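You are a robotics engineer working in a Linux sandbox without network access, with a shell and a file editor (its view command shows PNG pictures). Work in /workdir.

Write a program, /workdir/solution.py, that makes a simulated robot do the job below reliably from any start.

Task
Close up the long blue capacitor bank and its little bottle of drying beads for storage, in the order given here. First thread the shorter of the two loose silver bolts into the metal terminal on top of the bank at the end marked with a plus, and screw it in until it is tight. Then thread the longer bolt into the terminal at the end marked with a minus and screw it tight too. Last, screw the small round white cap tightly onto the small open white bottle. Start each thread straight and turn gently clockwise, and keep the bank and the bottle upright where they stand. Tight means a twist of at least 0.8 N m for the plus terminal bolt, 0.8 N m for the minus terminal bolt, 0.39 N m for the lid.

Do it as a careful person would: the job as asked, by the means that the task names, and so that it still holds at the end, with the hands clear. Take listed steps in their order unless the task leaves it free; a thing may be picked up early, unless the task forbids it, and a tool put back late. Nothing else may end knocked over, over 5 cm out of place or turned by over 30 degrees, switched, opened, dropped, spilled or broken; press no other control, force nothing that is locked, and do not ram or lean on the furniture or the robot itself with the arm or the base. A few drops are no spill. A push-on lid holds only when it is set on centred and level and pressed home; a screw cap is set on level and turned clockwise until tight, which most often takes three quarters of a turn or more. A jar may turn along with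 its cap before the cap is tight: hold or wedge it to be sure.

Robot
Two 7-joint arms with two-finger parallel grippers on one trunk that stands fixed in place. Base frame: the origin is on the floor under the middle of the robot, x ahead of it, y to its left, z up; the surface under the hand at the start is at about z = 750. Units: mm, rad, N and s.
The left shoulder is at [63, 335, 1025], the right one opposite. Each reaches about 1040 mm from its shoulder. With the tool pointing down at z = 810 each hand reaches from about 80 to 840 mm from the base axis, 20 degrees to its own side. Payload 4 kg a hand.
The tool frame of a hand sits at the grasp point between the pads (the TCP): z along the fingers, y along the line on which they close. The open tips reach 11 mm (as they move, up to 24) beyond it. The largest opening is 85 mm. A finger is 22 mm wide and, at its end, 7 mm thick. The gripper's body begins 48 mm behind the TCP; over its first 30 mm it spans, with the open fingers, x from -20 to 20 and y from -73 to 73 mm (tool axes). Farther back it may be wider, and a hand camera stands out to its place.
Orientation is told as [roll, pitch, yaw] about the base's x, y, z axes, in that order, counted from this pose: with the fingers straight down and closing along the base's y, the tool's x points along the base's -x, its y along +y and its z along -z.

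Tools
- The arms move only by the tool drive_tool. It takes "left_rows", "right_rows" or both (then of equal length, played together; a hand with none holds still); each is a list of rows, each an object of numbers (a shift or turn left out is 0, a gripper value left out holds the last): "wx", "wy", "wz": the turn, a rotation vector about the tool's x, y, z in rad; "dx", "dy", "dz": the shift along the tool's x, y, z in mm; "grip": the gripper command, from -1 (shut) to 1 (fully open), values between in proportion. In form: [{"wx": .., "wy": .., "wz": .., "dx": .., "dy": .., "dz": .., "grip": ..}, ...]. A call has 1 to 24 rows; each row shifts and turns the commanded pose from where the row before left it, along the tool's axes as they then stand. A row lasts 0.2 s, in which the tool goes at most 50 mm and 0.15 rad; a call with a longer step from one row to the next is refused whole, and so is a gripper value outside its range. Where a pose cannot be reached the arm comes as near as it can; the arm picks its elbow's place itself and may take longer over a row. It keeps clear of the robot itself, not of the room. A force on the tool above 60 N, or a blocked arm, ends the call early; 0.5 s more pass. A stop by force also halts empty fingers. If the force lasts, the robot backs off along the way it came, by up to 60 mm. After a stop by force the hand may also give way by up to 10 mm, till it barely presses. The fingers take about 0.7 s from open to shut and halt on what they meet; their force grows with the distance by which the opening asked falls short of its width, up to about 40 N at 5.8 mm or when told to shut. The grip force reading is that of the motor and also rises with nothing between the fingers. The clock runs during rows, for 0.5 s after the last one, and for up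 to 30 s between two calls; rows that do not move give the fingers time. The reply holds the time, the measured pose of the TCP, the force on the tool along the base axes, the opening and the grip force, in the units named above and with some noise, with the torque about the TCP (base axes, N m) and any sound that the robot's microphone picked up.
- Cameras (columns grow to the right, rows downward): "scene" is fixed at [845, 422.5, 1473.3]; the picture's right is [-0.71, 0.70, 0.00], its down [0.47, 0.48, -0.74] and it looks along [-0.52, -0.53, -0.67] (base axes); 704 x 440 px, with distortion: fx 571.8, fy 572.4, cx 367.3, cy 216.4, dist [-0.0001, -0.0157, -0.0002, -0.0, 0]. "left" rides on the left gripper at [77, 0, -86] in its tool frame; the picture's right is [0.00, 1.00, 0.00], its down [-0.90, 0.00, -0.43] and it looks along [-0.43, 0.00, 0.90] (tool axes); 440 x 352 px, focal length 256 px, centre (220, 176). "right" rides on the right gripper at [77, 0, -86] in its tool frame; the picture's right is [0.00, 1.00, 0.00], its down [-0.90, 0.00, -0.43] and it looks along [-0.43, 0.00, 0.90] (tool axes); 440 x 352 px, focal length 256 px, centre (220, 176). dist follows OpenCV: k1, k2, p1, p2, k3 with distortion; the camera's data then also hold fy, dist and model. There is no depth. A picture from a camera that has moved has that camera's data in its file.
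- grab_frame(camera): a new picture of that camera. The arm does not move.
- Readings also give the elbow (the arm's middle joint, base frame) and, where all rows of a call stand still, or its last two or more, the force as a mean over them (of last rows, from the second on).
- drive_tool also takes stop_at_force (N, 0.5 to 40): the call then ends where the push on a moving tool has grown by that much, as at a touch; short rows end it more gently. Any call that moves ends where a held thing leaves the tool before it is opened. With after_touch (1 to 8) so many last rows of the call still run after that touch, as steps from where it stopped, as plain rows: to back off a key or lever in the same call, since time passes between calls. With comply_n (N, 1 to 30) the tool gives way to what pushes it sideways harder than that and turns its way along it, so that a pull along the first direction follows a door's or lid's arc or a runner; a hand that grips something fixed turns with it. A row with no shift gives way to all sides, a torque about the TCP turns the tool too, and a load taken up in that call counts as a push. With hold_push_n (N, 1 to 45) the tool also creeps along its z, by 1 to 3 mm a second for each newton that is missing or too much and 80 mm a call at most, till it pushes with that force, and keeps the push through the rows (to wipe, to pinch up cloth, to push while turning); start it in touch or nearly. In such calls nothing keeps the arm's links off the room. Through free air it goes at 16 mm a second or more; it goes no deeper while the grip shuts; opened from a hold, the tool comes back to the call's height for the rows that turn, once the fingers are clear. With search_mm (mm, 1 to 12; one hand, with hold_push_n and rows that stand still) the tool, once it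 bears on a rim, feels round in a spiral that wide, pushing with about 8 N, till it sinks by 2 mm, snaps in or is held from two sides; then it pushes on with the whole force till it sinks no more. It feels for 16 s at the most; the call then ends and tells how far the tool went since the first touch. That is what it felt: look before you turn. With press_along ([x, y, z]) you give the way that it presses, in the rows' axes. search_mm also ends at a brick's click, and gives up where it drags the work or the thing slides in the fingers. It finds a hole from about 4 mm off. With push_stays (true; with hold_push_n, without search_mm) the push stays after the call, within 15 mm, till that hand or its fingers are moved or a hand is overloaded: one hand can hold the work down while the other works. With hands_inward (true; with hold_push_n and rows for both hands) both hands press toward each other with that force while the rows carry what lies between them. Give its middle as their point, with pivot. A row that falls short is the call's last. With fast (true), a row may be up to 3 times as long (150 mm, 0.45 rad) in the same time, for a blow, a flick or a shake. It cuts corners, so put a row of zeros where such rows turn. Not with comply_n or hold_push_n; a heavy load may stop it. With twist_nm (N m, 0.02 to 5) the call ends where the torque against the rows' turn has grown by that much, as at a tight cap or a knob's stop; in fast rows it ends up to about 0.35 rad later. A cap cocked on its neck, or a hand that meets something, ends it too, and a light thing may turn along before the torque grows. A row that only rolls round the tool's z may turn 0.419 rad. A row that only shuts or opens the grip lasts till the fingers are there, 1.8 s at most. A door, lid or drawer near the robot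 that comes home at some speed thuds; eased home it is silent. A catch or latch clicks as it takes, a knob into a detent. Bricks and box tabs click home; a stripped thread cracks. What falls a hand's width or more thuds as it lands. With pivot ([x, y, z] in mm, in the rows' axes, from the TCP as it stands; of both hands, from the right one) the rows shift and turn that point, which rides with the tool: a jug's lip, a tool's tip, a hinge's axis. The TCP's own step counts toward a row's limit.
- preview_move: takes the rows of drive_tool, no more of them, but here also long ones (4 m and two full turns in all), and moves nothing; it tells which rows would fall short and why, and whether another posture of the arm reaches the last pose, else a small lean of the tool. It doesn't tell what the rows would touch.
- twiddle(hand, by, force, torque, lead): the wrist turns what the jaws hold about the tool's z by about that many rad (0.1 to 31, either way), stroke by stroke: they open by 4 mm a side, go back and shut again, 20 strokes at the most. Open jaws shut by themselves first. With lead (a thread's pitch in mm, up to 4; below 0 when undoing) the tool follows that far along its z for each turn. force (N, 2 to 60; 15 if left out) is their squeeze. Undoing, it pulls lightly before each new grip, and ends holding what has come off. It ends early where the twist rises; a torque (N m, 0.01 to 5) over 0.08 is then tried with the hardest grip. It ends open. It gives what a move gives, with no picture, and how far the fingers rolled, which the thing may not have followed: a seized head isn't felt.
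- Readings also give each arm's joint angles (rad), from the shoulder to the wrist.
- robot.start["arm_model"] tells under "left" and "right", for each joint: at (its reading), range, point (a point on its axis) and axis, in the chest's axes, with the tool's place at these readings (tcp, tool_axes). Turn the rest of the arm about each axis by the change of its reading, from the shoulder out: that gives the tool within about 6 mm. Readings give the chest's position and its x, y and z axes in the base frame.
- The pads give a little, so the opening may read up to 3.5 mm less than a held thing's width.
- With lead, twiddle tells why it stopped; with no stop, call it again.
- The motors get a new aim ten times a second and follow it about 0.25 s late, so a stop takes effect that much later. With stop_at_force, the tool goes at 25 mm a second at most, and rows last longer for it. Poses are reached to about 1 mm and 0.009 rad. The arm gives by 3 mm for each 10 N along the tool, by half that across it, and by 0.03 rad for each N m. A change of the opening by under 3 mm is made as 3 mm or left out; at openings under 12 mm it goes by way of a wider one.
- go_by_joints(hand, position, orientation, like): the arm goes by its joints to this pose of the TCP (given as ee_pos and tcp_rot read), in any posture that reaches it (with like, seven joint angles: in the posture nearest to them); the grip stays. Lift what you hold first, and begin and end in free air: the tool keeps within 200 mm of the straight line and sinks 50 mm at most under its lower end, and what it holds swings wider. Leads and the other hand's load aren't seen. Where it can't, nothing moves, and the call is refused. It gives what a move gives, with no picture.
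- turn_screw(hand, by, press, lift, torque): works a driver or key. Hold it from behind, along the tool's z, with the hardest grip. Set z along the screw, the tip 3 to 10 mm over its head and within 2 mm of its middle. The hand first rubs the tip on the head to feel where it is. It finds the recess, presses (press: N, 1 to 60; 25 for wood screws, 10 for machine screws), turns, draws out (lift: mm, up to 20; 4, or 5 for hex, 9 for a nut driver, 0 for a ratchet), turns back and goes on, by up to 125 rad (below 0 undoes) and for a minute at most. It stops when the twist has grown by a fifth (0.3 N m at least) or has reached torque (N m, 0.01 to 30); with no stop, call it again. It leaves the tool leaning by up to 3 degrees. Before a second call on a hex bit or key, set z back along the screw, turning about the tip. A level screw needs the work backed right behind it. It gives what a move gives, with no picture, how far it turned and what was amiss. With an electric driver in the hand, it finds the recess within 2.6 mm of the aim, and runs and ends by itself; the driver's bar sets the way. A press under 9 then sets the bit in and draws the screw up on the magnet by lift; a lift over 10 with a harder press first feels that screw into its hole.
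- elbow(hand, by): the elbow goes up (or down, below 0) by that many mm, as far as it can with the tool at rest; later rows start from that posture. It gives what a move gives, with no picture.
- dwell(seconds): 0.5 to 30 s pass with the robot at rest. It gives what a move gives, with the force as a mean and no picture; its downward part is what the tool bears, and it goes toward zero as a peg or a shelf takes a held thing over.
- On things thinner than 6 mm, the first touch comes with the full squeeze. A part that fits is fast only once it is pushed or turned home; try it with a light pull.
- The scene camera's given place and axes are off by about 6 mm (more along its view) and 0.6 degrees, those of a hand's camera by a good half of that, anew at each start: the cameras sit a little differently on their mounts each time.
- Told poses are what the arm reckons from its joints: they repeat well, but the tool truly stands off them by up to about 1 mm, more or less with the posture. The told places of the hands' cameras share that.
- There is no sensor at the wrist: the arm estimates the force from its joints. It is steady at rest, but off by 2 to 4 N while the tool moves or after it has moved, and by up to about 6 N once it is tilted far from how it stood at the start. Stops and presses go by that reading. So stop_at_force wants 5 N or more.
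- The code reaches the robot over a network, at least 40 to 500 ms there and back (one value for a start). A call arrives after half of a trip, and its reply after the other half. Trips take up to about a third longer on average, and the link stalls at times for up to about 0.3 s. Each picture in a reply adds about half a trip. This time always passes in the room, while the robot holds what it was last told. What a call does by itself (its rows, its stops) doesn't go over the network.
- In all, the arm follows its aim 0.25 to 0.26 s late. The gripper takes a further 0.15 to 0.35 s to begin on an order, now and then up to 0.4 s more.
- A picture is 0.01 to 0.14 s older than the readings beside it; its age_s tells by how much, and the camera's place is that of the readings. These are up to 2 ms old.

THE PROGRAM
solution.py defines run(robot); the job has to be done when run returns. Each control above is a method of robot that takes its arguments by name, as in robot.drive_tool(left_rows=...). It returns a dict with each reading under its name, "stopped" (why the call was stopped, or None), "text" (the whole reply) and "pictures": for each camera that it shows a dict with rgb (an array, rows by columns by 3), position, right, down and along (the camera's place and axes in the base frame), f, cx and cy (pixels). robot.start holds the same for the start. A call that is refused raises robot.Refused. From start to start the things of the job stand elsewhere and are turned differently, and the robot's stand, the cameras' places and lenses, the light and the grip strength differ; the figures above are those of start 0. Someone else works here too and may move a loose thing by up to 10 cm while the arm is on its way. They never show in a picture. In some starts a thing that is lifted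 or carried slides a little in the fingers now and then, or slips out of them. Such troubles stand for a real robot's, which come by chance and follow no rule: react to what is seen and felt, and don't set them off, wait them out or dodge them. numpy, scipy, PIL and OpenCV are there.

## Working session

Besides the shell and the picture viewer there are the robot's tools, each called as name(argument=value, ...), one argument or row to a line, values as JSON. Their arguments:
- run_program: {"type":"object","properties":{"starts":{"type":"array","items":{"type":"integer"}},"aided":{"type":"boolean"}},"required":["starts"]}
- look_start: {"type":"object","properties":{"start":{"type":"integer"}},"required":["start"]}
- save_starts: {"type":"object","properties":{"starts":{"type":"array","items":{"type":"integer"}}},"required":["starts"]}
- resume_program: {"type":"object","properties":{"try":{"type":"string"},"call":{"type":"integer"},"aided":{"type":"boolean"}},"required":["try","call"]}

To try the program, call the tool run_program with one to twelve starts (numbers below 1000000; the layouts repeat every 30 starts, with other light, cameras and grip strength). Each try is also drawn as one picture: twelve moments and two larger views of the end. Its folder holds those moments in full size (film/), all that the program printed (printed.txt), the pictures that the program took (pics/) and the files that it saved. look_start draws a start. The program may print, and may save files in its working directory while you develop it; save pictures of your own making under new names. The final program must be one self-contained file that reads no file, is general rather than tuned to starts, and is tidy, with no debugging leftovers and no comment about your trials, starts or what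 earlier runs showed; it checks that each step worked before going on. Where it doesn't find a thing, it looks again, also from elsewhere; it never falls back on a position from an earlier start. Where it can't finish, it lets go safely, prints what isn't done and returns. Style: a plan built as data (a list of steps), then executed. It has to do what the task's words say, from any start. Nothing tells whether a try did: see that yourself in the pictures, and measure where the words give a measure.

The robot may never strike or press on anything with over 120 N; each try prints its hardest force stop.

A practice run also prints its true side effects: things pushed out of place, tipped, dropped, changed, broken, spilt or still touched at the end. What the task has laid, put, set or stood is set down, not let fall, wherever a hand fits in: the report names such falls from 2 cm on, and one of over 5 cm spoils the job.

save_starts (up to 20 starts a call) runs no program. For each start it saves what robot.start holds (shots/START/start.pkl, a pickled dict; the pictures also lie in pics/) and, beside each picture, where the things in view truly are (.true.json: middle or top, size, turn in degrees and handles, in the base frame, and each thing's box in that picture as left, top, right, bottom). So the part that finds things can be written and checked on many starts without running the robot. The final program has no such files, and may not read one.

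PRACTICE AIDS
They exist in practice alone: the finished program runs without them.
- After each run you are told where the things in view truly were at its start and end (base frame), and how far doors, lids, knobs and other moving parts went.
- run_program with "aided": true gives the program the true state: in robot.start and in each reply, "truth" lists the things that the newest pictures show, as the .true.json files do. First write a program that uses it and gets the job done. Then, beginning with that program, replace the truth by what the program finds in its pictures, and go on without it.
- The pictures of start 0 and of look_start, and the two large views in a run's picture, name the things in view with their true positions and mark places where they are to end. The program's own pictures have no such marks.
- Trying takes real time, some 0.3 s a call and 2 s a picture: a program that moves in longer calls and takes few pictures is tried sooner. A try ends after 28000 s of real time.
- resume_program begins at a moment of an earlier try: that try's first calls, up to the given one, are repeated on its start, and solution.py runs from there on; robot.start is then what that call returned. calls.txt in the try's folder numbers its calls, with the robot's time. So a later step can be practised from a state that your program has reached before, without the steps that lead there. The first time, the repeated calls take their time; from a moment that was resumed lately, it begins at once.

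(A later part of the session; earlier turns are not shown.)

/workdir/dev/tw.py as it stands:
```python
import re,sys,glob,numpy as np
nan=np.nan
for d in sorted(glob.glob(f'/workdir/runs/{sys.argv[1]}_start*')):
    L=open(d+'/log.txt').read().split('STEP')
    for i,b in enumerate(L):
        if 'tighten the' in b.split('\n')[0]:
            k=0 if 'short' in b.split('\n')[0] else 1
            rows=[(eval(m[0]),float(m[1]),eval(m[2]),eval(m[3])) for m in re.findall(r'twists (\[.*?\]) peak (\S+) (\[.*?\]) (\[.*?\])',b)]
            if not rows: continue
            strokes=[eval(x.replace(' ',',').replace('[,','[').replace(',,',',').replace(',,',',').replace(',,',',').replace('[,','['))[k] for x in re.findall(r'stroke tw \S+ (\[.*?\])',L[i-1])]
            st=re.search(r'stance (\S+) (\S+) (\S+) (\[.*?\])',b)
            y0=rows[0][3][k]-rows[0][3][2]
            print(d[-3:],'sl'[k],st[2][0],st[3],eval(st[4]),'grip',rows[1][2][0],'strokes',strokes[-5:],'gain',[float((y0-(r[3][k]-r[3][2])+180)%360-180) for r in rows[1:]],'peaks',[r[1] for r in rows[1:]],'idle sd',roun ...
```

```bash
cd /workdir/dev; cat d_truth.py; cat sumry.sh
```

```text
import pickle
LOG=open('log.txt','w') if __name__!='lib' else None
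def truth_places(job):
    T={}
    for t in job.link.robot.start.get('truth',[]): T[t['name']]=t
    for o in job.raw:
        for t in o.get('truth',[]): T[t['name']]=t
    b=T['supercapacitor bank']; u=heading(np.radians(b['yaw'])); c=np.array(b['centre'])
    job.places={'plus':at_height(c-159.2*u,893),'minus':at_height(c+166.8*u,893),'short bolt':at_height(T['plus terminal bolt']['centre'],759.3),'long bolt':at_height(T['minus terminal bolt']['centre'],759.3),'cap':at_height(T['lid']['centre'],762),'bottle':at_height(T['silica gel bottle']['centre'],814)}
    return T
def hook(job,robot):
    job.raw=[]; g=robot.grab_frame
    class P:
        def __getattr__(s,k): return getattr(robot,k)
        def grab_frame(s,camera):
            o=g(camera=camera); job.raw.append(o); return o
    job.link.robot=P()
    c=job.link.call; f=open('trace.txt','w')
    def call(tool,**k):
        try: o=c(tool,**k)
        except Setback as e: print('REFUSED',tool,k if tool!='drive_tool' else '',str(e)[:400],file=f,flush=True); raise
        for h in ('left','right'):
            if h+'_rows' in k or k.get('hand')==h:
                print(o['t'],tool[:5],h[0],len(k.get(h+'_rows',[])),o[h+'_ee_pos'],np.round(np.degrees(o[h+'_tcp_rot'])).astype(int).tolist(),np.round(o[h+'_joint angles'],1).tolist(),'el',np.round(o[h+'_elbow']).astype(int).tolist(),'F',o[h+'_contact_force'],o[h+'_opening'],(o['stopped'] or '')[:90],extra(o) or '',file=f,flush=True)
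        return o
    job.link.call=call
def st(arm,tag): say(tag,arm.position,'yaw',np.degrees(arm.read('tcp_rot')),'F',arm.read('contact_force'),'T',arm.read('wrist_torque'),arm.opening,(arm.link.readings['stopped'] or '')[:20], extra(arm.link.readings))
def extra(o): return [l for l in o['text'].split('\n') if l and not l.startswith(('stops so far','left_','right_','chest','t:','left joints allow','right joints allow','stopped'))]
def tr(job,cam,*names):
    o=job.link.robot.grab_frame(camera=cam)
    for t in o.get('truth',[]):
        if any(n in t['name'] for n in names): say('      truth',t['name'],t['centre'],t.get('yaw'),t.get('tilt'))
def verbose(job,*arms):
    c=job.link.call
    def call(tool,**k):
        o=c(tool,**k)
        for a in arms: st(a,'    . '+a.name[0])
        return o
    job.link.call=call

def say(*a):
    print(*[np.round(x, 2).tolist() if isinstance(x, np.ndarray) else round(float(x), 2) if isinstance(x, float) else x for x in a], file=LOG, flush=True)
def yaws(job, arm):
    if 'truth' not in job.link.robot.start: return np.zeros(5)
    names=['plus terminal bolt','minus terminal bolt','supercapacitor bank','lid','silica gel bottle']
    T={t['name']:t for t in job.link.robot.grab_frame(camera=arm.name).get('truth',[])}
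    return np.array([T[n]['yaw'] if n in T else np.nan for n in names])

SHOTS=[]
def keep(job,arm,label,**more):
    o=job.link.robot.grab_frame(camera=arm.name); p=dict(o['pictures'][arm.name])
    p['png']=cv2.imencode('.png',np.asarray(p.pop('rgb')))[1]
    T={t['name']:t for t in o.get('truth',[])}
    SHOTS.append(dict(label=label,picture=p,error=arm.camera_error,position=arm.position,axes=arm.axes,truth=T,arm=arm.name,centre=arm.load and arm.load.centre,**more))
    pickle.dump(SHOTS,open('data.pkl','wb'))
    return T
#!/bin/bash
cd /workdir/runs; for d in $1_start*; do echo "== $d $(grep -E "SETBACK|touch slid|bottle turned|ahead" $d/log.txt | sed -E 's/\[[^]]*\] yaw.*//' | awk '{printf "%s|", $0}' | sed -E 's/ +/ /g' | cut -c1-420) slips:$(grep -c 'left the tool' $d/trace.txt)"; done
python /workdir/dev/tw.py $1 | sed -E 's/strokes \[[^]]*\] //; s/idle.*//; s/\.0//g; s/, /,/g'
```

```bash
cd /workdir/runs; sed -n '160,245p' 054_start272/log.txt | cut -c1-200 | grep -v -E "^STEP|bank|bottle|  cap"
```

```text
  pick long bolt right 0.97 angle 44.8 dip 90.0 24.0
  locate [430.05, 29.37, 750.0] 0.37 [-0.18, 0.66, 0.0] [[-0.3, 0.0, 0.68], [-0.2, 1.7, 0.64], [-0.5, 0.6, 0.8]]
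  locate [430.02, 29.39, 750.0] 0.43 [-0.87, 0.08, 0.0] [[-0.3, -0.1, 0.68], [-0.1, 1.8, 0.63], [-0.7, -0.0, 0.94]]
  gripped [430.8, 29.0, 810.3] yaw [0.0, -0.17, -134.87] F [-0.5, 0.1, -0.8] T [-0.09, -0.25, -0.11] 16.7  []
LAID [413.6, 80.76, 759.3]
      truth minus terminal bolt [422.0, 141.0, 767.0] 165.0 82
SETBACK the long bolt slipped from the fingers
  long bolt True [484.68, -118.65, 750.0] {'short bolt': 0.05, 'long bolt': 0.03}
  long bolt True [418.24, 118.23, 750.0] {'short bolt': 0.14, 'long bolt': 0.17}
  long bolt True [528.12, 88.36, 750.0] {'short bolt': 0.11, 'long bolt': 0.14}
  long bolt False [422.5, 127.5, 750.0] {'short bolt': 0.35, 'long bolt': 0.38}
  long bolt False [580.0, -70.0, 750.0] {'short bolt': 0.17, 'long bolt': 0.17}
  long bolt False [295.0, -175.0, 750.0] {'short bolt': 0.18, 'long bolt': 0.2}
  long bolt False [300.0, 180.0, 750.0] {'short bolt': 0.17, 'long bolt': 0.18}
  long bolt True [494.03, -201.95, 890.0] {'short bolt': 0.16, 'long bolt': 0.13}
SETBACK the long bolt is not to be seen
  long bolt True [469.3, -180.67, 750.0] {'short bolt': 0.03, 'long bolt': 0.05}
  long bolt True [416.87, 118.25, 750.0] {'short bolt': 0.14, 'long bolt': 0.19}
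  long bolt False [422.5, 125.0, 750.0] {'short bolt': 0.32, 'long bolt': 0.37}
  stand 0.0 left True [419.7, 117.01, 764.0] 84.0 [-0.85, 0.43, -1.11, 1.72, -0.25, 1.16, -1.58] [-0.11, 0.49, -0.23, 1.72, 2.18, -1.35, -0.97] -105.0
  draw 0.04 left [422.26, 141.44, 760.0] [408.99, 156.4, 760.0] [-0.69, 0.14, -1.17, 1.81, 0.01, 0.98, 0.38]
  pinched [419.9, 144.2, 779.9] yaw [0.0, 18.11, 131.49] F [0.4, 0.6, -1.2] T [-0.37, 0.02, 0.02] 12.8  []
  long bolt False [408.99, 156.4, 750.0] {'short bolt': 0.33, 'long bolt': 0.4}
SETBACK the long bolt did not stay as it was set down
  long bolt True [433.59, 150.18, 750.0] {'short bolt': 0.14, 'long bolt': 0.12}
  long bolt True [479.0, -115.87, 750.0] {'short bolt': 0.09, 'long bolt': 0.13}
  long bolt False [432.5, 152.5, 750.0] {'short bolt': 0.34, 'long bolt': 0.41}
  long bolt False [302.5, 197.5, 750.0] {'short bolt': 0.16, 'long bolt': 0.18}
  long bolt False [175.0, 97.5, 750.0] {'short bolt': 0.09, 'long bolt': 0.11}
  long bolt False [575.0, -92.5, 750.0] {'short bolt': 0.11, 'long bolt': 0.1}
  long bolt True [495.82, -199.66, 890.0] {'short bolt': 0.11, 'long bolt': 0.13}
  long bolt True [563.51, 59.92, 890.0] {'short bolt': 0.04, 'long bolt': 0.13}
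SETBACK the long bolt is not to be seen
  long bolt True [436.64, 147.36, 750.0] {'short bolt': 0.13, 'long bolt': 0.15}
  long bolt True [319.26, -229.97, 750.0] {'short bolt': 0.03, 'long bolt': 0.02}
  long bolt False [562.5, -142.5, 750.0] {'short bolt': 0.12, 'long bolt': 0.12}
  long bolt False [307.5, -180.0, 750.0] {'short bolt': 0.14, 'long bolt': 0.16}
  long bolt False [435.0, 150.0, 750.0] {'short bolt': 0.33, 'long bolt': 0.42}
  long bolt False [302.5, 197.5, 750.0] {'short bolt': 0.18, 'long bolt': 0.21}
  long bolt True [495.68, -201.78, 890.0] {'short bolt': 0.13, 'long bolt': 0.1}
  long bolt True [536.02, 25.6, 890.0] {'short bolt': 0.09, 'long bolt': 0.07}
SETBACK the long bolt is not to be seen
```

View /workdir/runs/054_start272/film.png

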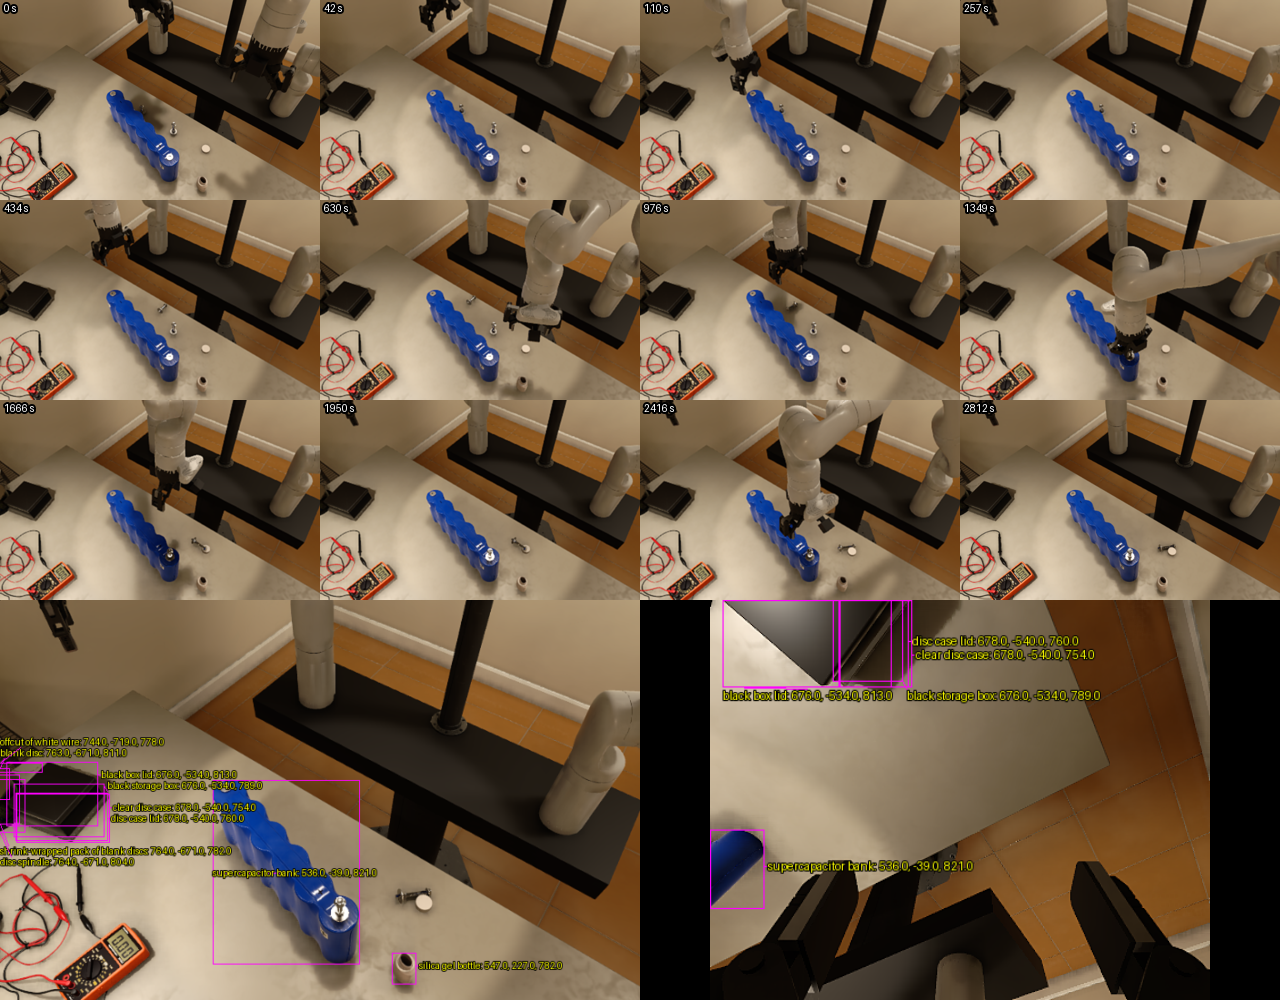

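```bash
cd /workdir/dev; cat p_head.py p_find.py
```

```text
"""Screw two bolts into a capacitor bank and a cap onto a bottle. Units: mm, rad, N, N m."""
import collections
import contextlib
import dataclasses
import functools
import itertools
import operator

import cv2
import numpy as np
from scipy.optimize import least_squares
from scipy.spatial.transform import Rotation

TABLE, NEAR_EDGE = 750.0, 130.0
MAP_MIDDLE, MAP_SPAN = np.array([560.0, 0.0, TABLE]), np.arange(-304, 305) * 2.5
BANK_TOP, BANK_RADIUS, SIGN_INWARD = TABLE + 140.0, 31.0, 49.0
TERMINAL_Z, TERMINAL_RADIUS, TERMINAL_SPAN = TABLE + 143.0, 11.0, 326.0
BOLT_LENGTH = {"short bolt": 52.0, "long bolt": 68.0}
WASHER_UP, WASHER_RADIUS, FLANGE_DOWN, FLANGE_RADIUS = 9.3, 14.0, 7.0, 8.6
BOLT_SPAN = {name: length - FLANGE_DOWN - WASHER_UP for name, length in BOLT_LENGTH.items()}
PITCH, THREAD_DEPTH, THREAD_TURNS = 1.25, 8.0, 6.1
SEAT_Z = TERMINAL_Z + WASHER_UP - THREAD_DEPTH
CAP_HEIGHT, CAP_RADIUS = 12.0, 15.3
MOUTH_Z, MOUTH_AXES, BOTTLE_AXES = TABLE + 64.0, (10.5, 7.0), (20.5, 14.0)
NECK_AXES, CAPPED_Z = (12.0, 8.7), MOUTH_Z + 6.5

WIDEST, FINGERTIP, PAD_HALF_WIDTH, WRIST_BACK, CAMERA = 85.0, 23.5, 11.0, 310.0, np.array([77.0, 0.0, -86.0])
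STRETCH, FARTHEST_LOOK, SLANT, STEEP = (258.0, 728.0), 640.0, 0.65, 0.2
BACK_OFF, SWING_HEIGHT = 70.0, TABLE + 310.0
BOLT_TWIST, CAP_TWIST, TRIES = 0.8, 0.39, 5
OUTLOOKS = ([(490, 420, 0), (330, 280, -90), (440, 230, 0), (600, 170, 0), (400, -20, -90)],
            [(490, -330, 0), (330, -280, 90), (440, -200, 0), (600, -130, 0), (400, -60, 90)])
TRUNK = [(np.array([x, y]), np.array([back, y]), 50.0, top)
         for x, back, y, top in [(20, -400, 0, 2000), (60, 60, 330, 1025), (60, 60, -330, 1025)]]
UP = np.array([0.0, 0.0, 1.0])
QUARTER = np.pi / 2
by_score = operator.itemgetter(0)


class Setback(Exception):
    """A step did not work out; it may be tried again."""


class OutOfReach(Setback):
    """An arm fell short of a pose."""


class Hopeless(Setback):
    """A step cannot be done from where the robot stands."""


def turn(vector):
    return Rotation.from_rotvec(vector).as_matrix()


def turn_of(matrix):
    return Rotation.from_matrix(matrix).as_rotvec()


def heading(angle):
    angle = np.asarray(angle, float)
    return np.stack([np.cos(angle), np.sin(angle), 0 * angle], -1)


def bearing(vector):
    return np.arctan2(vector[..., 1], vector[..., 0])


def at_height(point, z):
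    return np.array([point[0], point[1], z], float)


def apart(a, b):
    return np.hypot(a[0] - b[0], a[1] - b[1])


def wrap(angle):
    return (angle + np.pi) % (2 * np.pi) - np.pi


def ramp(value, zero, one):
    return np.clip((value - zero) / (one - zero), 0, 1)


def unit(vector):
    return vector / np.linalg.norm(vector)


def rigid(matrix):
    u, _, vt = np.linalg.svd(np.array(matrix, float))
    return u @ vt


def pointing(angle, dip=QUARTER):
    """Tool axes that point along a bearing, dip below level, with the camera above or ahead."""
    x = np.sin(dip) * heading(angle) + np.cos(dip) * UP
    z = np.cos(dip) * heading(angle) - np.sin(dip) * UP
    return np.stack([x, np.cross(z, x), z], -1)


def score_map(view, kind, centre, half, step):
    score, height = KINDS[kind]
    layer = functools.lru_cache(None)(lambda z: Patch(view, at_height(centre, z), half, step))
    return layer(height), score(layer)


def support(views, kind, point):
    """How much the better two of the three steepest views of point show such a thing there."""
    views = sorted((view for view in views if view.sees(point, 10)), key=lambda view: apart(view.place, point) / (view.place - point)[2])
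    scores = [0.0, 0.0]
    for view in views[:3]:
        patch, score = score_map(view, kind, point, 45, 1.0)
        scores.append(score[np.linalg.norm(patch.points - point, axis=-1) < 7].max())
    return np.mean(sorted(scores)[-2:])


def distinct(peaks, gap):
    """The places of the peaks that lie over the table, best first, without those that are near a better one."""
    places = []
    for _, place in sorted(peaks, key=by_score, reverse=True):
        if place[0] > NEAR_EDGE and all(apart(place, other) > gap for other in places):
            places.append(place)
    return places


def spots(views, kind):
    """Places where some view shows what may be such a thing."""
    maps = (score_map(view, kind, view.on_plane(view.middle, TABLE), 380, 1.25) for view in views)
    return distinct([peak for patch, score in maps for peak in patch.peaks(score, 0.12)[:4]], 12)


def candidates(views, kind):
    """Support and place of each spot, best first."""
    return sorted(((support(views, kind, place), place) for place in spots(views, kind)), key=by_score, reverse=True)


def bolt_shape(axis, length):
    """Rim points of a bolt's shank, washer, nut, flange and head, from its middle; axis runs from tip to head."""
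    across, t = unit(np.cross(axis, [0.3, 0.1, 1.0])), np.arange(24)[:, None] * np.pi / 12
    rim = np.cos(t) * across + np.sin(t) * np.cross(axis, across)
    sizes = [(0, length - 7, 4), (WASHER_UP - 1.6, WASHER_UP, WASHER_RADIUS), (10, 18, 7),
             (length - 8, length - 6, FLANGE_RADIUS), (length - 6, length - 0.5, 7)]
    return np.array([np.r_[low * axis + radius * rim, high * axis + radius * rim] for low, high, radius in sizes]) - length / 2 * axis


def bolt_postures(length, upright):
    """Height of a bolt's middle over what it rests on, and its possible axes: on its tip, or lying on washer and flange."""
    if upright:
        return length / 2, [UP]
    slope = np.arctan2(WASHER_RADIUS - FLANGE_RADIUS, length - FLANGE_DOWN - WASHER_UP)
    axes = np.cos(slope) * heading(np.arange(120) * np.pi / 60) - np.sin(slope) * UP
    return FLANGE_RADIUS + (length / 2 - FLANGE_DOWN) * np.sin(slope), axes


def correlate(image, kernel):
    return cv2.matchTemplate(np.asarray(image, np.float32), np.asarray(kernel, np.float32), cv2.TM_CCORR)


def silhouette_match(view, middle, shapes, search, shine):
    """For each shape and level shift: how well edges follow its outline and, by shine, glints fill it; and how much is in sight."""
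    flats = (view.behind(middle + shapes, middle[2]) - middle)[..., :2]
    half, found = int(abs(flats).max()) + 9, []
    patch = Patch(view, middle, half + search, 1.0)
    bank = cv2.morphologyEx(patch.blue().astype(np.uint8), cv2.MORPH_OPEN, np.ones((5, 5)))
    free = (1 - cv2.dilate(bank, np.ones((7, 7))) * (middle[2] < BANK_TOP)) * patch.seen
    glints = patch.glints() * free
    for flat in flats:
        mask = np.zeros((4 * half + 2,) * 2, np.uint8)
        for corners in np.rint((flat + half + 0.25) * 32).astype(np.int32):
            cv2.fillConvexPoly(mask, cv2.convexHull(corners), 1, shift=4)
        mask = cv2.resize(mask.astype(np.float32), None, fx=0.5, fy=0.5, interpolation=cv2.INTER_AREA)
        down, right = np.gradient(cv2.GaussianBlur(mask, (0, 0), 0.7))
        rim = np.hypot(down, right)
        outline = (right + 1j * down) ** 2 / (rim + 1e-6) / rim.sum()
        band = abs(cv2.distanceTransform((mask < 0.5).astype(np.uint8), cv2.DIST_L2, 3) - 2.5 * patch.pixel - 3) < 2
        edges = cv2.dilate(sum(correlate(part(patch.grain) * free, part(outline)) for part in (np.real, np.imag)), np.ones((3, 3)))
        edges -= 0.5 * correlate(patch.busy * free, band / band.sum())
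        filled = correlate(glints, mask / mask.sum() - band / band.sum())
        found.append(((1 - shine) * edges + shine * filled, correlate(free, rim / rim.sum())))
    return np.swapaxes(found, 0, 1)


def shape_match(views, foot, height, shapes, search, shine=0.0):
    """How much the views show one of the shapes at a height over a point near foot; then that point, and which shape."""
    middle, total, weights = foot + height * UP, np.zeros((len(shapes),) + (2 * search + 1,) * 2), 0.3
    for view in views:
        if view.sees(middle, 20) and apart(view.place, middle) < 1.5 * (view.place[2] - foot[2]):
            match, in_sight = silhouette_match(view, middle, shapes, search, shine)
            weight = in_sight * min(1.0, 1.2 / view.pixel_size(middle)) ** 2
            total, weights = total + weight * match, weights + weight * in_sight
    score = total / weights
    best, y, x = np.unravel_index(score.argmax(), score.shape)
    rows, columns = np.indices(score.shape[1:]) - search
    crest = ramp(score[best], score.max() - 0.1, score.max()) * (np.hypot(rows + search - y, columns + search - x) < 4)
    return score.max(), foot + [np.average(columns, weights=crest), np.average(rows, weights=crest), 0], best


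def bolt_match(views, foot, length, upright=True, search=8):
    """How much the views show a bolt of that length near foot; then the point under its middle, and its axis."""
    height, axes = bolt_postures(length, upright)
    shapes = np.array([bolt_shape(axis, length) for axis in axes])
    score, foot, best = shape_match(views, foot, height, shapes, search, shine=0.0 if upright else 0.7)
    return score, foot, axes[best]


def bottle_match(views, place, capped):
    """How much the views show the bottle near place; then its mouth, and the bearing of its long axis."""
    angles, rim = np.arange(20) * np.pi / 20, heading(np.arange(24) * np.pi / 12)
    neck = (CAP_RADIUS, CAP_RADIUS) if capped else NECK_AXES
    parts = [[(0, BOTTLE_AXES), (45, BOTTLE_AXES), (56, (16.0, 13.5))], [(56, neck), (60, neck), (70 if capped else 64, neck)]]
    shape = np.array([np.vstack([rim * [*half_axes, 0] + (z - 32) * UP for z, half_axes in part]) for part in parts])
    score, foot, best = shape_match(views, at_height(place, TABLE), 32, np.array([shape @ turn(angle * UP).T for angle in angles]), 8)
    return score, at_height(foot, MOUTH_Z), angles[best]


def bolt_swing(view, flange, span, forward):
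    """The turn by which a bolt that is held at its flange has left the upright, told by the near rim of its washer."""
    ahead, aside = np.mgrid[-60:61, -25:26].reshape(2, -1, 1) * 0.008
    swings, washer = ahead * np.cross(forward, UP) + aside * forward, flange - span * UP
    rim = (WASHER_RADIUS * heading(bearing(forward) + np.linspace(-1.5, 1.5, 31)) - span * UP) @ np.swapaxes(turn(swings), 1, 2)
    patch = Patch(view, washer, 60, 0.4)
    flat = (view.behind(flange + rim, washer[2]) - patch.points[0, 0]) / patch.step
    cells = np.rint(flat).astype(int).clip(0, len(patch.points) - 1)
    normal = 1j * np.gradient(flat[..., 0] + 1j * flat[..., 1], axis=1)
    match = (patch.edges[cells[..., 1], cells[..., 0]] * (abs(normal) / normal) ** 2).real.mean(1)
    return swings[(match - 0.15 * np.linalg.norm(swings, axis=1)).argmax()]


def cross_bar(views, terminal, other):
    """How dark the cross bar of the sign beside a terminal is, as a share of its long bar."""
    along = unit(at_height(other - terminal, 0))
    span = np.arange(-24, 25) * 0.5
    grid = at_height(terminal, BANK_TOP) + (SIGN_INWARD + span[None, :, None]) * along + span[:, None, None] * np.cross(UP, along)
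    bar = np.zeros((23, 23))
    for columns in (slice(1, 8), slice(15, 22)):
        bar[10:13, columns], bar[5:8, columns], bar[15:18, columns] = -2, 1, 1
    sums = np.zeros(2)
    for view in views:
        tone = np.log(view.colours(grid)[..., 2] + 10)
        tone = np.minimum(tone, np.median(tone) + 0.1)
        long_bar, cross = correlate(tone, bar), correlate(tone, bar.T)
        best = (long_bar + 0.5 * cross.clip(0)).argmax()
        sums += cross.flat[best], long_bar.flat[best]
    return sums[0] / max(sums[1], 4.0)


def bare_table(views):
    """A patch of the table; then which of its points some view shows bare, and which are in sight at all."""
    free = seen = np.zeros((len(MAP_SPAN),) * 2, np.uint8)
    for view in views:
        patch = Patch(view, MAP_MIDDLE, MAP_SPAN[-1], MAP_SPAN[1] - MAP_SPAN[0])
        near = patch.seen & (np.linalg.norm(patch.points - view.place, axis=-1) < 620)
        calm = near & (patch.mean(patch.busy, 5) < 0.25) & patch.plain()
        if calm.sum() > 100:
            shade = np.log((cv2.blur(patch.rgb, (3, 3)) + 8) / (np.median(patch.rgb[calm], 0) + 8))
            alike = calm & (abs(shade - shade[..., 1:2]).max(-1) < 0.22) & (shade[..., 1] > -0.9)
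            free = free | cv2.morphologyEx(alike.astype(np.uint8), cv2.MORPH_OPEN, np.ones((7, 7)))
            seen = seen | near
    return patch, free, seen


def table_cells(point, radius):
    """Which points of that patch lie near point."""
    x, y, _ = MAP_MIDDLE - point
    return np.hypot(*np.meshgrid(MAP_SPAN + x, MAP_SPAN + y)) < radius


def fresh_spots(was_free, views, near):
    """Points of the table that were bare and are no longer; first those with bare table all round and close to near."""
    patch, free, seen = bare_table(views)
    score = patch.mean(was_free & seen & (1 - free), 20) * (0.3 + patch.mean(free, 58, 44))
    return distinct([(height / (200 + apart(place, near)), place) for height, place in patch.peaks(score, 0.15)], 40)


def other_things(views, bare):
    """Points of the table, 20 mm apart, that no view shows bare; the table is bare round the point bare."""
    patch, free, seen = bare_table(views)
    points, labels = patch.points, cv2.connectedComponents(free)[1]
    around = labels[(free > 0) & (np.linalg.norm(points - bare, axis=-1) < 100)]
    if not len(around):
        return np.zeros((0, 3))
    table, hull = (labels == np.bincount(around).argmax()).astype(np.uint8), np.zeros_like(free)
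    cv2.fillConvexPoly(hull, cv2.convexHull(cv2.findNonZero(table)), 1)
    things = cv2.morphologyEx(cv2.erode(hull, np.ones((13, 13))) & seen & (1 - table), cv2.MORPH_OPEN, np.ones((9, 9)))
    return points[::8, ::8][(things - cv2.erode(things, np.ones((17, 17))))[::8, ::8] > 0]
```

```bash
cd /workdir/dev; cat p_arm.py p_plan.py
```

```text
BODY_BALLS = np.array(
    [(0, 51, -62, 17), (0, -51, -62, 17), (0, 0, -62, 20), (0, 0, -125, 42), (80, 0, -100, 24), (0, 0, -175, 46), (55, 0, -160, 30)]
    + [(43 * np.cos(t), 43 * np.sin(t), -92, 11) for t in np.arange(12) * np.pi / 6])
JOINT_FREEDOM = np.array([1, 1, 0.1, 1, 1, 1, 1])


def off_line(points, start, end):
    """Level offset of points from the line between start and end."""
    along, offset = np.subtract(end, start)[:2], points[..., :2] - start[:2]
    return offset - np.clip(offset @ along / (along @ along + 1e-9), 0, 1)[..., None] * along


def beside(points, start, end):
    return np.linalg.norm(off_line(points, start, end), axis=-1)


def clearance(balls, posts, table=True):
    """Least gap between balls (x, y, z, radius) and upright posts and walls or the table."""
    gap = balls[..., 2] - (TABLE if table else -np.inf)
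    for start, end, radius, top in posts:
        out, above = beside(balls, start, end) - radius, balls[..., 2] - top
        gap = np.minimum(gap, np.where((out > 0) & (above > 0), np.hypot(out, above), np.maximum(out, above)))
    return (gap - balls[..., 3]).min(-1)


def hand_balls(position, axes, opening):
    """Balls that fill the hand: first four for the fingers, then the body with its camera."""
    fingers = [(0, side * (opening / 2 + out), z, 11) for side in (1, -1) for out, z in [(-2, 8), (19, -23)]]
    balls = np.r_[fingers, BODY_BALLS]
    centres = position[..., None, :] + balls[:, :3] @ np.swapaxes(axes, -1, -2)
    return np.concatenate([centres, np.broadcast_to(balls[:, 3:], centres.shape[:-1] + (1,))], -1)


def roll_pitch_yaw(axes):
    return Rotation.from_matrix(axes @ np.diag([-1.0, 1.0, -1.0])).as_euler("xyz").tolist()


def row(shift=(0, 0, 0), rotation=(0, 0, 0)):
    return dict(zip(("dx", "dy", "dz", "wx", "wy", "wz"), map(float, (*shift, *rotation))))


def grip_row(opening):
    return {"grip": float(np.clip(opening / 42.5 - 1, -1, 1))}


class Link:
    """The line to the robot, with the newest readings."""

    def __init__(self, robot):
        self.robot, self.readings = robot, robot.start

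    def call(self, tool, **arguments):
        try:
            self.readings = getattr(self.robot, tool)(**arguments)
        except self.robot.Refused as reason:
            raise Setback(f"the robot refused: {reason}") from reason
        return self.readings

    def drive(self, rows, **options):
        """Play rows ({arm: rows}); tells whether the call was stopped early."""
        count = max(map(len, rows.values()))
        for first in range(0, count, 24):
            part = {f"{arm.name}_rows": (own + [{}] * (count - len(own)))[first:first + 24] for arm, own in rows.items()}
            if self.call("drive_tool", **part, **options)["stopped"]:
                return True
        return False


class Arm:
    """One arm with its joint model, its gripper and its camera."""

    def __init__(self, link, name):
        self.link, self.name, self.camera_error, self.load = link, name, np.zeros(6), None
        start = link.robot.start
        model, chest, axes = start["arm_model"][name], np.array(start["chest position"]), np.array(start["chest axes"])
        self.rest, self.limits = np.array(model["at"]), np.array(model["range"]).T
        self.pivots, self.hinges = np.array(model["point"]) @ axes + chest, np.array(model["axis"]) @ axes
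        self.rest_tcp, self.rest_axes = np.array(model["tcp"]) @ axes + chest, rigid(np.array(model["tool_axes"]) @ axes).T
        self.shoulder, self.spin = self.pivots[1], np.sign(self.hinges[6] @ self.rest_axes[:, 2])
        berth = np.array([480.0, 1.75 * self.shoulder[1], SWING_HEIGHT])
        self.berth = berth, pointing(self.facing(berth))

    def read(self, what):
        return np.array(self.link.readings[f"{self.name}_{what}"], float)

    @property
    def position(self):
        return self.read("ee_pos")

    @property
    def axes(self):
        return Rotation.from_euler("xyz", self.read("tcp_rot")).as_matrix() @ np.diag([-1.0, 1.0, -1.0])

    @property
    def opening(self):
        return float(self.read("opening"))

    @property
    def hanging(self):
        """How far a held thing may reach below the fingertips, should it slide."""
        return self.load.hanging if self.load else 0.0

    def still_holds(self):
        return self.load is not None and self.opening > self.load.width - 5

    def check_load(self):
        if self.load and not self.still_holds():
            raise Setback(f"the {self.load.name} slipped from the fingers")

    def view(self):
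        return View(self.link.robot.grab_frame(camera=self.name)["pictures"][self.name], self.camera_error)

    @property
    def angle(self):
        """The bearing of the camera's side of the hand."""
        return bearing(np.cross(self.axes[:, 1], -UP))

    def twist(self, point):
        """The clockwise torque that the hand puts on what it holds, about the upright line through point."""
        return self.read("wrist_torque")[2] + np.cross(self.position - point, self.read("contact_force"))[2] / 1000

    def facing(self, point):
        return bearing(point - self.shoulder)

    def ease(self, position, axes):
        """Zero for a pose out of reach, else about one: less if the arm has to stretch or fold far."""
        stretch = np.linalg.norm(position - WRIST_BACK * axes[..., 2] - self.shoulder, axis=-1)
        return ramp(stretch, STRETCH[0], 300) * (stretch < STRETCH[1]) * (1 - 0.1 * ramp(stretch, 450, STRETCH[1]))

    def frames(self, joints):
        """TCP, tool axes, joint pivots and joint hinges for each row of joint angles."""
        rotation, shift, pivots, hinges = np.eye(3)[None], np.zeros((len(joints), 3)), [], []
        for pivot, hinge, angles in zip(self.pivots, self.hinges, (joints - self.rest).T):
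            pivots.append(rotation @ pivot + shift)
            rotation = rotation @ turn(np.outer(angles, hinge))
            hinges.append(rotation @ hinge)
            shift = pivots[-1] - rotation @ pivot
        return rotation @ self.rest_tcp + shift, rotation @ self.rest_axes, np.stack(pivots, 1), np.stack(hinges, 1)

    def solve(self, positions, axes, joints, rounds=40):
        """Joint angles that reach the poses from the given ones, and which of them do."""
        for _ in range(rounds):
            tcp, tool, pivots, hinges = self.frames(joints)
            error = np.c_[(positions - tcp) / 400, turn_of(axes @ np.swapaxes(tool, 1, 2))]
            moves = np.concatenate([np.cross(hinges, tcp[:, None] - pivots) / 400, hinges], -1) * JOINT_FREEDOM[:, None]
            step = (moves @ np.linalg.solve(np.swapaxes(moves, 1, 2) @ moves + 0.002 * np.eye(6), error[..., None]))[..., 0]
            step /= np.maximum(abs(step).max(1, keepdims=True) / 0.4, 1)
            joints = np.clip(joints + step * JOINT_FREEDOM, self.limits[0] + 0.04, self.limits[1] - 0.04)
        return joints, abs(error).max(1) < 0.004

    def follow(self, poses, scatter):
        """Joint angles along a series of poses, sought from a raised elbow, and which series are reached."""
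        position, axes = poses[0]
        joints = scatter + [0, 0.6, 0, 1.6, 0, 0.6, 0]
        facing = self.facing(position - WRIST_BACK * axes[..., 2])
        joints[:, 0] -= self.spin * facing
        joints[:, 6] -= self.spin * wrap(bearing(np.cross(axes[..., 1], -UP)) - facing)
        series, reached = [], True
        for pose in poses:
            joints, there = self.solve(*pose, joints)
            reached = reached & there & (abs(joints - series[-1]).max(1) < 1.8 if series else True)
            series.append(joints)
        return series, reached

    def slack(self, series):
        return np.min([np.minimum(joints - self.limits[0], self.limits[1] - joints).min(1) for joints in series], 0)

    def link_balls(self, joints):
        """Balls that fill the upper arm, the forearm and the wrist."""
        pivots = self.frames(joints)[2]
        centres = np.stack([pivots[:, i] + share * (pivots[:, j] - pivots[:, i])
                            for i, j, count in ((1, 3, 6), (3, 5, 5), (5, 6, 3)) for share in np.arange(count) / count][3:], 1)
        return np.concatenate([centres, np.full(centres.shape[:-1] + (1,), 50.0)], -1)

    def rows_to(self, position, axes, step=40.0):
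        """Rows for a straight move; the wrist rolls the way that its last joint allows."""
        start, now = self.position, self.axes
        change = now.T @ axes
        roll = np.arctan2(change[1, 0] - change[0, 1], change[0, 0] + change[1, 1])
        swing = turn_of(change @ turn(-roll * UP))
        last = self.read("joint angles")[6] + self.spin * (roll - now[2, 2] * wrap(self.facing(position) - self.facing(start)))
        roll += self.spin * (wrap(last) - last)
        count = int(max(np.linalg.norm(position - start) / step, np.hypot(roll, np.linalg.norm(swing)) / 0.14)) + 1
        path = [now @ turn(swing * i / count) @ turn(roll * UP * i / count) for i in range(count + 1)]
        return [row(a.T @ (position - start) / count, turn_of(a.T @ b)) for a, b in zip(path, path[1:])]

    def rows_about(self, point, angle, sink=0.0, step=0.14):
        """Rows that turn the tool clockwise about the upright line through point."""
        count = int(abs(angle) / step) + 1
        offset = self.position - point
        shift = turn(-angle / count * UP) @ offset - offset - sink / count * UP
        return [row(shift @ self.axes, -angle / count * UP @ self.axes)] * count

    def drive(self, rows, **options):
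        return self.link.drive({self: rows}, **options)

    def turn_about(self, point, angle, sink=0.0, **options):
        """Turn clockwise about the upright line through point; gives how far the hand got."""
        before = self.angle
        self.drive(self.rows_about(point, angle, sink), **options)
        return wrap(before - self.angle - angle / 2) + angle / 2

    def move(self, position, axes=None, step=40.0, within=None, **options):
        """Go straight to a pose; with within, correct until the TCP is that near."""
        axes = self.axes if axes is None else axes
        for _ in range(4):
            if self.drive(self.rows_to(position, axes, step) + [{}], **options):
                raise Setback(f"the {self.name} hand was {self.link.readings['stopped']}")
            miss = np.linalg.norm(self.position - position)
            if miss < (within or 4.0):
                break
        if miss > 8:
            raise OutOfReach(f"the {self.name} hand cannot reach {np.round(position)}")

    def feel_down(self, most, force=5.0):
        """Go down until the fingertips, or what they hold, meet something; tells whether they did."""
        self.check_load()
        count = min(int(most), 24)
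        touched = self.drive([row(-most / count * UP @ self.axes)] * count, stop_at_force=force)
        self.check_load()
        return touched

    def touch_down(self, most):
        if not self.feel_down(most):
            raise Setback(f"the {self.name} hand met nothing on its way down")

    def rise(self, height):
        count = int(height / 10) + 1
        self.drive([row(height / count * UP @ self.axes)] * count + [{}])

    def grip(self, opening):
        self.drive([grip_row(opening), {}, {}])
        return self.opening

    def take(self, what, width, tolerance=2.5):
        if abs(self.grip(0) - width) > tolerance:
            raise Setback(f"the {self.name} hand missed the {what}")

    def let_go(self):
        held, self.load = self.load, None
        if held or self.read("grasp_force") > 5 or self.opening < 5:
            self.grip(self.opening + 14)

    def swing_to(self, position, axes, joints):
        """Change over to a planned posture in free air; tells whether the robot did."""
        try:
            self.link.call("go_by_joints", hand=self.name, position=position.tolist(),
                           orientation=roll_pitch_yaw(axes), like=joints.tolist())
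        except Setback:
            return False
        return np.linalg.norm(self.position - position) < 15

    def swing_above(self, way):
        return self.swing_to(at_height(way.position, SWING_HEIGHT), way.axes, way.joints)

    def swing_upright(self, position, axes):
        """Go to a pose in free air with the elbow raised, where all joints have room."""
        joints = self.follow([(position[None], axes[None])], np.zeros((1, 7)))[0][0][0]
        if abs(joints - self.read("joint angles")).max() < 0.9 or not self.swing_to(position, axes, joints):
            self.move(position, axes)

    def withdraw(self):
        """Back out along the fingers, go up, and return to the berth."""
        self.move(self.position - 40 * self.axes[:, 2])
        self.move(at_height(self.position, SWING_HEIGHT))
        self.swing_upright(*self.berth)

@dataclasses.dataclass
class Load:
    """A thing in the fingers: its centre is told in the tool's axes, and righting turns these so that it hangs upright."""

    name: str
    width: float
    hanging: float
    origin: tuple
    centre: np.ndarray
    righting: np.ndarray

    def allow_for(self, swing, axes):
        """Note a held bolt's swing about its flange, seen with the tool at axes; tells whether it was enough to matter."""
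        if np.linalg.norm(swing) < 0.05:
            return False
        self.centre = self.centre + BOLT_SPAN[self.name] * (UP - turn(swing) @ UP) @ axes
        self.righting = self.righting @ turn(-swing @ axes)
        return True


Reach = collections.namedtuple("Reach", "merit arm offset axes dip depth")
Slant = collections.namedtuple("Slant", "merit point joints position axes")
Lean = collections.namedtuple("Lean", "dip stroke favour")
Hold = collections.namedtuple("Hold", "dip past low swing opening passing")
Turning = collections.namedtuple("Turning", "first stroke dip favour")
Stance = collections.namedtuple("Stance", "merit holder turner hold angle joints turning gateway")

HAND_COLUMN = np.array([(0, 0, 0, 40), (0, 0, 100, 105), (0, 0, 200, 70), (0, 0, WRIST_BACK, 60)])
LEANS = [Lean(QUARTER, np.pi, 1.0)] + [Lean(QUARTER - lean, 2 * np.pi / 3, 0.9 - 0.5 * lean) for lean in (0.15, 0.3, 0.45, 0.6)]
GRIP_DEPTHS = [(24.0, 1.0), (16.0, 0.5), (8.0, 0.2)]
WASHER_HOLDS = [(Hold(dip=np.radians(10), past=6.0, low=BANK_TOP + 1, swing=swing, opening=40.0, passing=TABLE + 200), liking)
                for swing, liking in [(0.46, 1.0), (0.37, 0.2), (0.25, 0.04)]]
BOTTLE_HOLD = Hold(dip=np.radians(10), past=10.0, low=TABLE + 27, swing=0.0, opening=51.0, passing=TABLE + 230)
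WASHER_WAYS = [(hold, [Turning(first, hold.swing, dip, favour * liking) for first in (QUARTER, -QUARTER)
                       for dip, favour in [(QUARTER, 1.0), (QUARTER - 0.1, 0.5)]]) for hold, liking in WASHER_HOLDS]
CAP_TURNINGS = [Turning(first, stroke, QUARTER, favour * (1 - 0.1 * abs(first - stroke / 2)))
                for stroke, favour in [(QUARTER, 1.0), (QUARTER / 2, 0.6)]
                for first in np.linspace(stroke - 2.2, 2.2, 9)]


def side_pose(point, angle, hold, back=0.0, lift=0.0):
    """Pose of a nearly level hand whose lowest pad corner lies a little past the axis at point."""
    axes = pointing(angle, hold.dip)
    corner = at_height(point, hold.low + lift) + (hold.past - back) * heading(angle)
    return corner - axes @ [-PAD_HALF_WIDTH, 0, FINGERTIP], axes


def tips_at(point, angle, dip=QUARTER):
    """Pose of a hand from above whose shut fingertips are at point."""
    axes = pointing(angle, dip)
    return point - FINGERTIP * axes[..., 2], axes


def gap_between(balls, others):
    offsets = balls[..., :, None, :3] - others[..., None, :, :3]
    return (np.linalg.norm(offsets, axis=-1) - balls[..., :, None, 3] - others[..., None, :, 3]).min((-1, -2))


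def reach_down(arm, posts, place, rise, depth, dip, opening):
    """The roomiest way to bring the pads, to a depth, round a point that is rise above place, with place in sight."""
    aside = np.radians(np.arange(-150, 151, 10))
    axes = pointing(arm.facing(place) + aside, dip)
    offsets = rise * UP + (depth - FINGERTIP) * axes[..., 2]
    room = clearance(hand_balls(place + offsets, axes, opening), posts, table=False)
    sight_line = place + np.linspace(0, 1, 9)[:, None] * (offsets + axes @ CAMERA + (depth + 15) * UP)[:, None]
    in_sight = clearance(np.pad(sight_line, [(0, 0), (0, 0), (0, 1)]), posts, table=False)
    merits = ramp(room, 0, 15) * ramp(in_sight, 4, 14) * (1 - 0.05 * abs(aside)) * (1 + 0.1 * ramp(room, 15, 40))
    merits *= arm.ease(place + offsets, axes) * arm.ease(at_height(place, TABLE + 230), axes)
    best = merits.argmax()
    return Reach(merits[best], arm, offsets[best], axes[best], dip, depth)


def leans(arms, point):
    """Merit, arm and lean of each way to turn something from above with the fingertips at point."""
    return [(lean.favour * arm.ease(*tips_at(point, arm.facing(point) + np.array([0, lean.stroke / 2]), lean.dip)).min(), arm, lean)
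            for arm in arms for lean in LEANS]


def gateway(turner, point, angle, height, obstacles):
    """Merit and place of the better spot beside the holding hand by which the upper one comes and goes."""
    found = []
    for side in (QUARTER, -QUARTER):
        place = at_height(point + 130 * heading(angle + side), height)
        path = np.pad(np.linspace(turner.berth[0], place, 12), [(0, 0), (0, 1)])
        gap = gap_between(np.vstack(path[:, None] + HAND_COLUMN), obstacles)
        found.append((ramp(gap, 0, 30) * turner.ease(place, pointing(0.0)) * (1 - apart(place, turner.berth[0]) / 1e4), place))
    return max(found, key=by_score)


def postures(arm, posts, poses, opening, resting=0):
    """Merit of each series of poses from a posture of its own; then that posture, and balls for the arm and the hand."""
    scatter = np.random.default_rng(0).uniform(-1, 1, (len(poses[0][0]), 7)) * [0.6, 0.3, 1.2, 0.2, 2.5, 1.5, 2.5]
    joints, reached = arm.follow(poses, scatter)
    links = np.stack([arm.link_balls(posture) for posture in joints], 1)
    hands = np.stack([hand_balls(*pose, opening) for pose in poses], 1)
    merits = np.clip([reached, clearance(hands[..., resting:, :], posts, table=False).min(1) / 8,
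                      clearance(links, posts).min(1) / 50, arm.slack(joints) / 0.4,
                      ramp(arm.frames(joints[2])[2][:, 3, 2], TABLE + 150, TABLE + 450)], 0, 1).prod(0)
    return merits, joints[0], links, hands


def slanted_reach(arm, posts, point, held, angles, dip, opening=36.0):
    """The best way to bring a point that is told in the tool's axes as held down to point, at a dip and at one of the bearings."""
    axes = pointing(np.resize(angles, 120 + 10 * np.size(angles)), dip)
    position = point - axes @ held
    poses = [(position + (SWING_HEIGHT - position[0, 2]) * UP, axes), (position - 40 * axes[..., 2], axes), (position, axes)]
    merits, joints, _, _ = postures(arm, posts, poses, opening)
    best = merits.argmax()
    return Slant(merits[best], point, joints[best], position[best], axes[best])


def side_holds(holder, posts, point, hold):
    """Merit, bearing and first posture of each way to hold from the side, with balls for its arm and hand."""
    angles = np.repeat(np.arange(60) * np.pi / 30, 12)
    poses = [side_pose(point, angles, hold, BACK_OFF, SWING_HEIGHT - hold.low), side_pose(point, angles, hold, BACK_OFF),
             side_pose(point, angles, hold), side_pose(point, angles - hold.swing, hold)]
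    merits, joints, links, hands = postures(holder, posts, poses, hold.opening, resting=4 if hold.low > BANK_TOP else 0)
    best = (np.argsort(-merits.reshape(60, -1), 1)[:, :3] + 12 * np.arange(60)[:, None]).ravel()
    return [(merits[i], angles[i], joints[i], links[i, 2:], hands[i, 2]) for i in best if merits[i] > 0.01]


def top_holds(turner, posts, point, dip):
    """Merit of reaching point from above at each of 60 bearings, with balls for the arm and the hand."""
    bearings = np.arange(60) * np.pi / 30
    pose = tips_at(np.tile(point, (60, 1)), bearings, dip)
    (joints,), reached = turner.follow([pose], np.zeros((60, 7)))
    hands, links = hand_balls(*pose, 40.0), turner.link_balls(joints)
    room = clearance(hands[:, 4 if point[2] > BANK_TOP else 0:], posts, table=False)
    reached = reached * turner.ease(at_height(point, max(point[2], TABLE + 160)), pose[1])
    return reached * ramp(abs(wrap(bearings - turner.facing(point))), 3.0, 2.0) * ramp(room, 0, 8), links, hands


def stances(arms, posts, point, hold, turnings, liking=np.ones_like):
    """Ways for one hand to hold from the side while the other turns from above at point, best first."""
    found = []
    for holder, turner in (arms, arms[::-1]):
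        above = {dip: top_holds(turner, posts, point, dip) for dip in {turning.dip for turning in turnings}}
        for merit, angle, joints, links, hand in side_holds(holder, posts, point, hold):
            passage, spot = gateway(turner, point, angle, hold.passing, np.vstack([*links, hand, [*(point + 45 * UP), 20]]))
            for turning in turnings:
                ease, upper_links, upper_hand = above[turning.dip]
                swept = np.rint((angle + turning.first - np.linspace(0, turning.stroke, 9)) * 30 / np.pi).astype(int) % 60
                upper = np.r_[upper_links[swept[4]], upper_hand[swept[4]]]
                between = min(gap_between(links, upper).min(), gap_between(hand, upper_links[swept[4]]))
                total = merit * passage * turning.favour * ease[swept].min() * ramp(between, 0, 70) * liking(angle)
                found.append(Stance(total, holder, turner, hold, angle, joints, turning, spot))
    return sorted((stance for stance in found if stance.merit > 0.002), key=lambda stance: -stance.merit)
```

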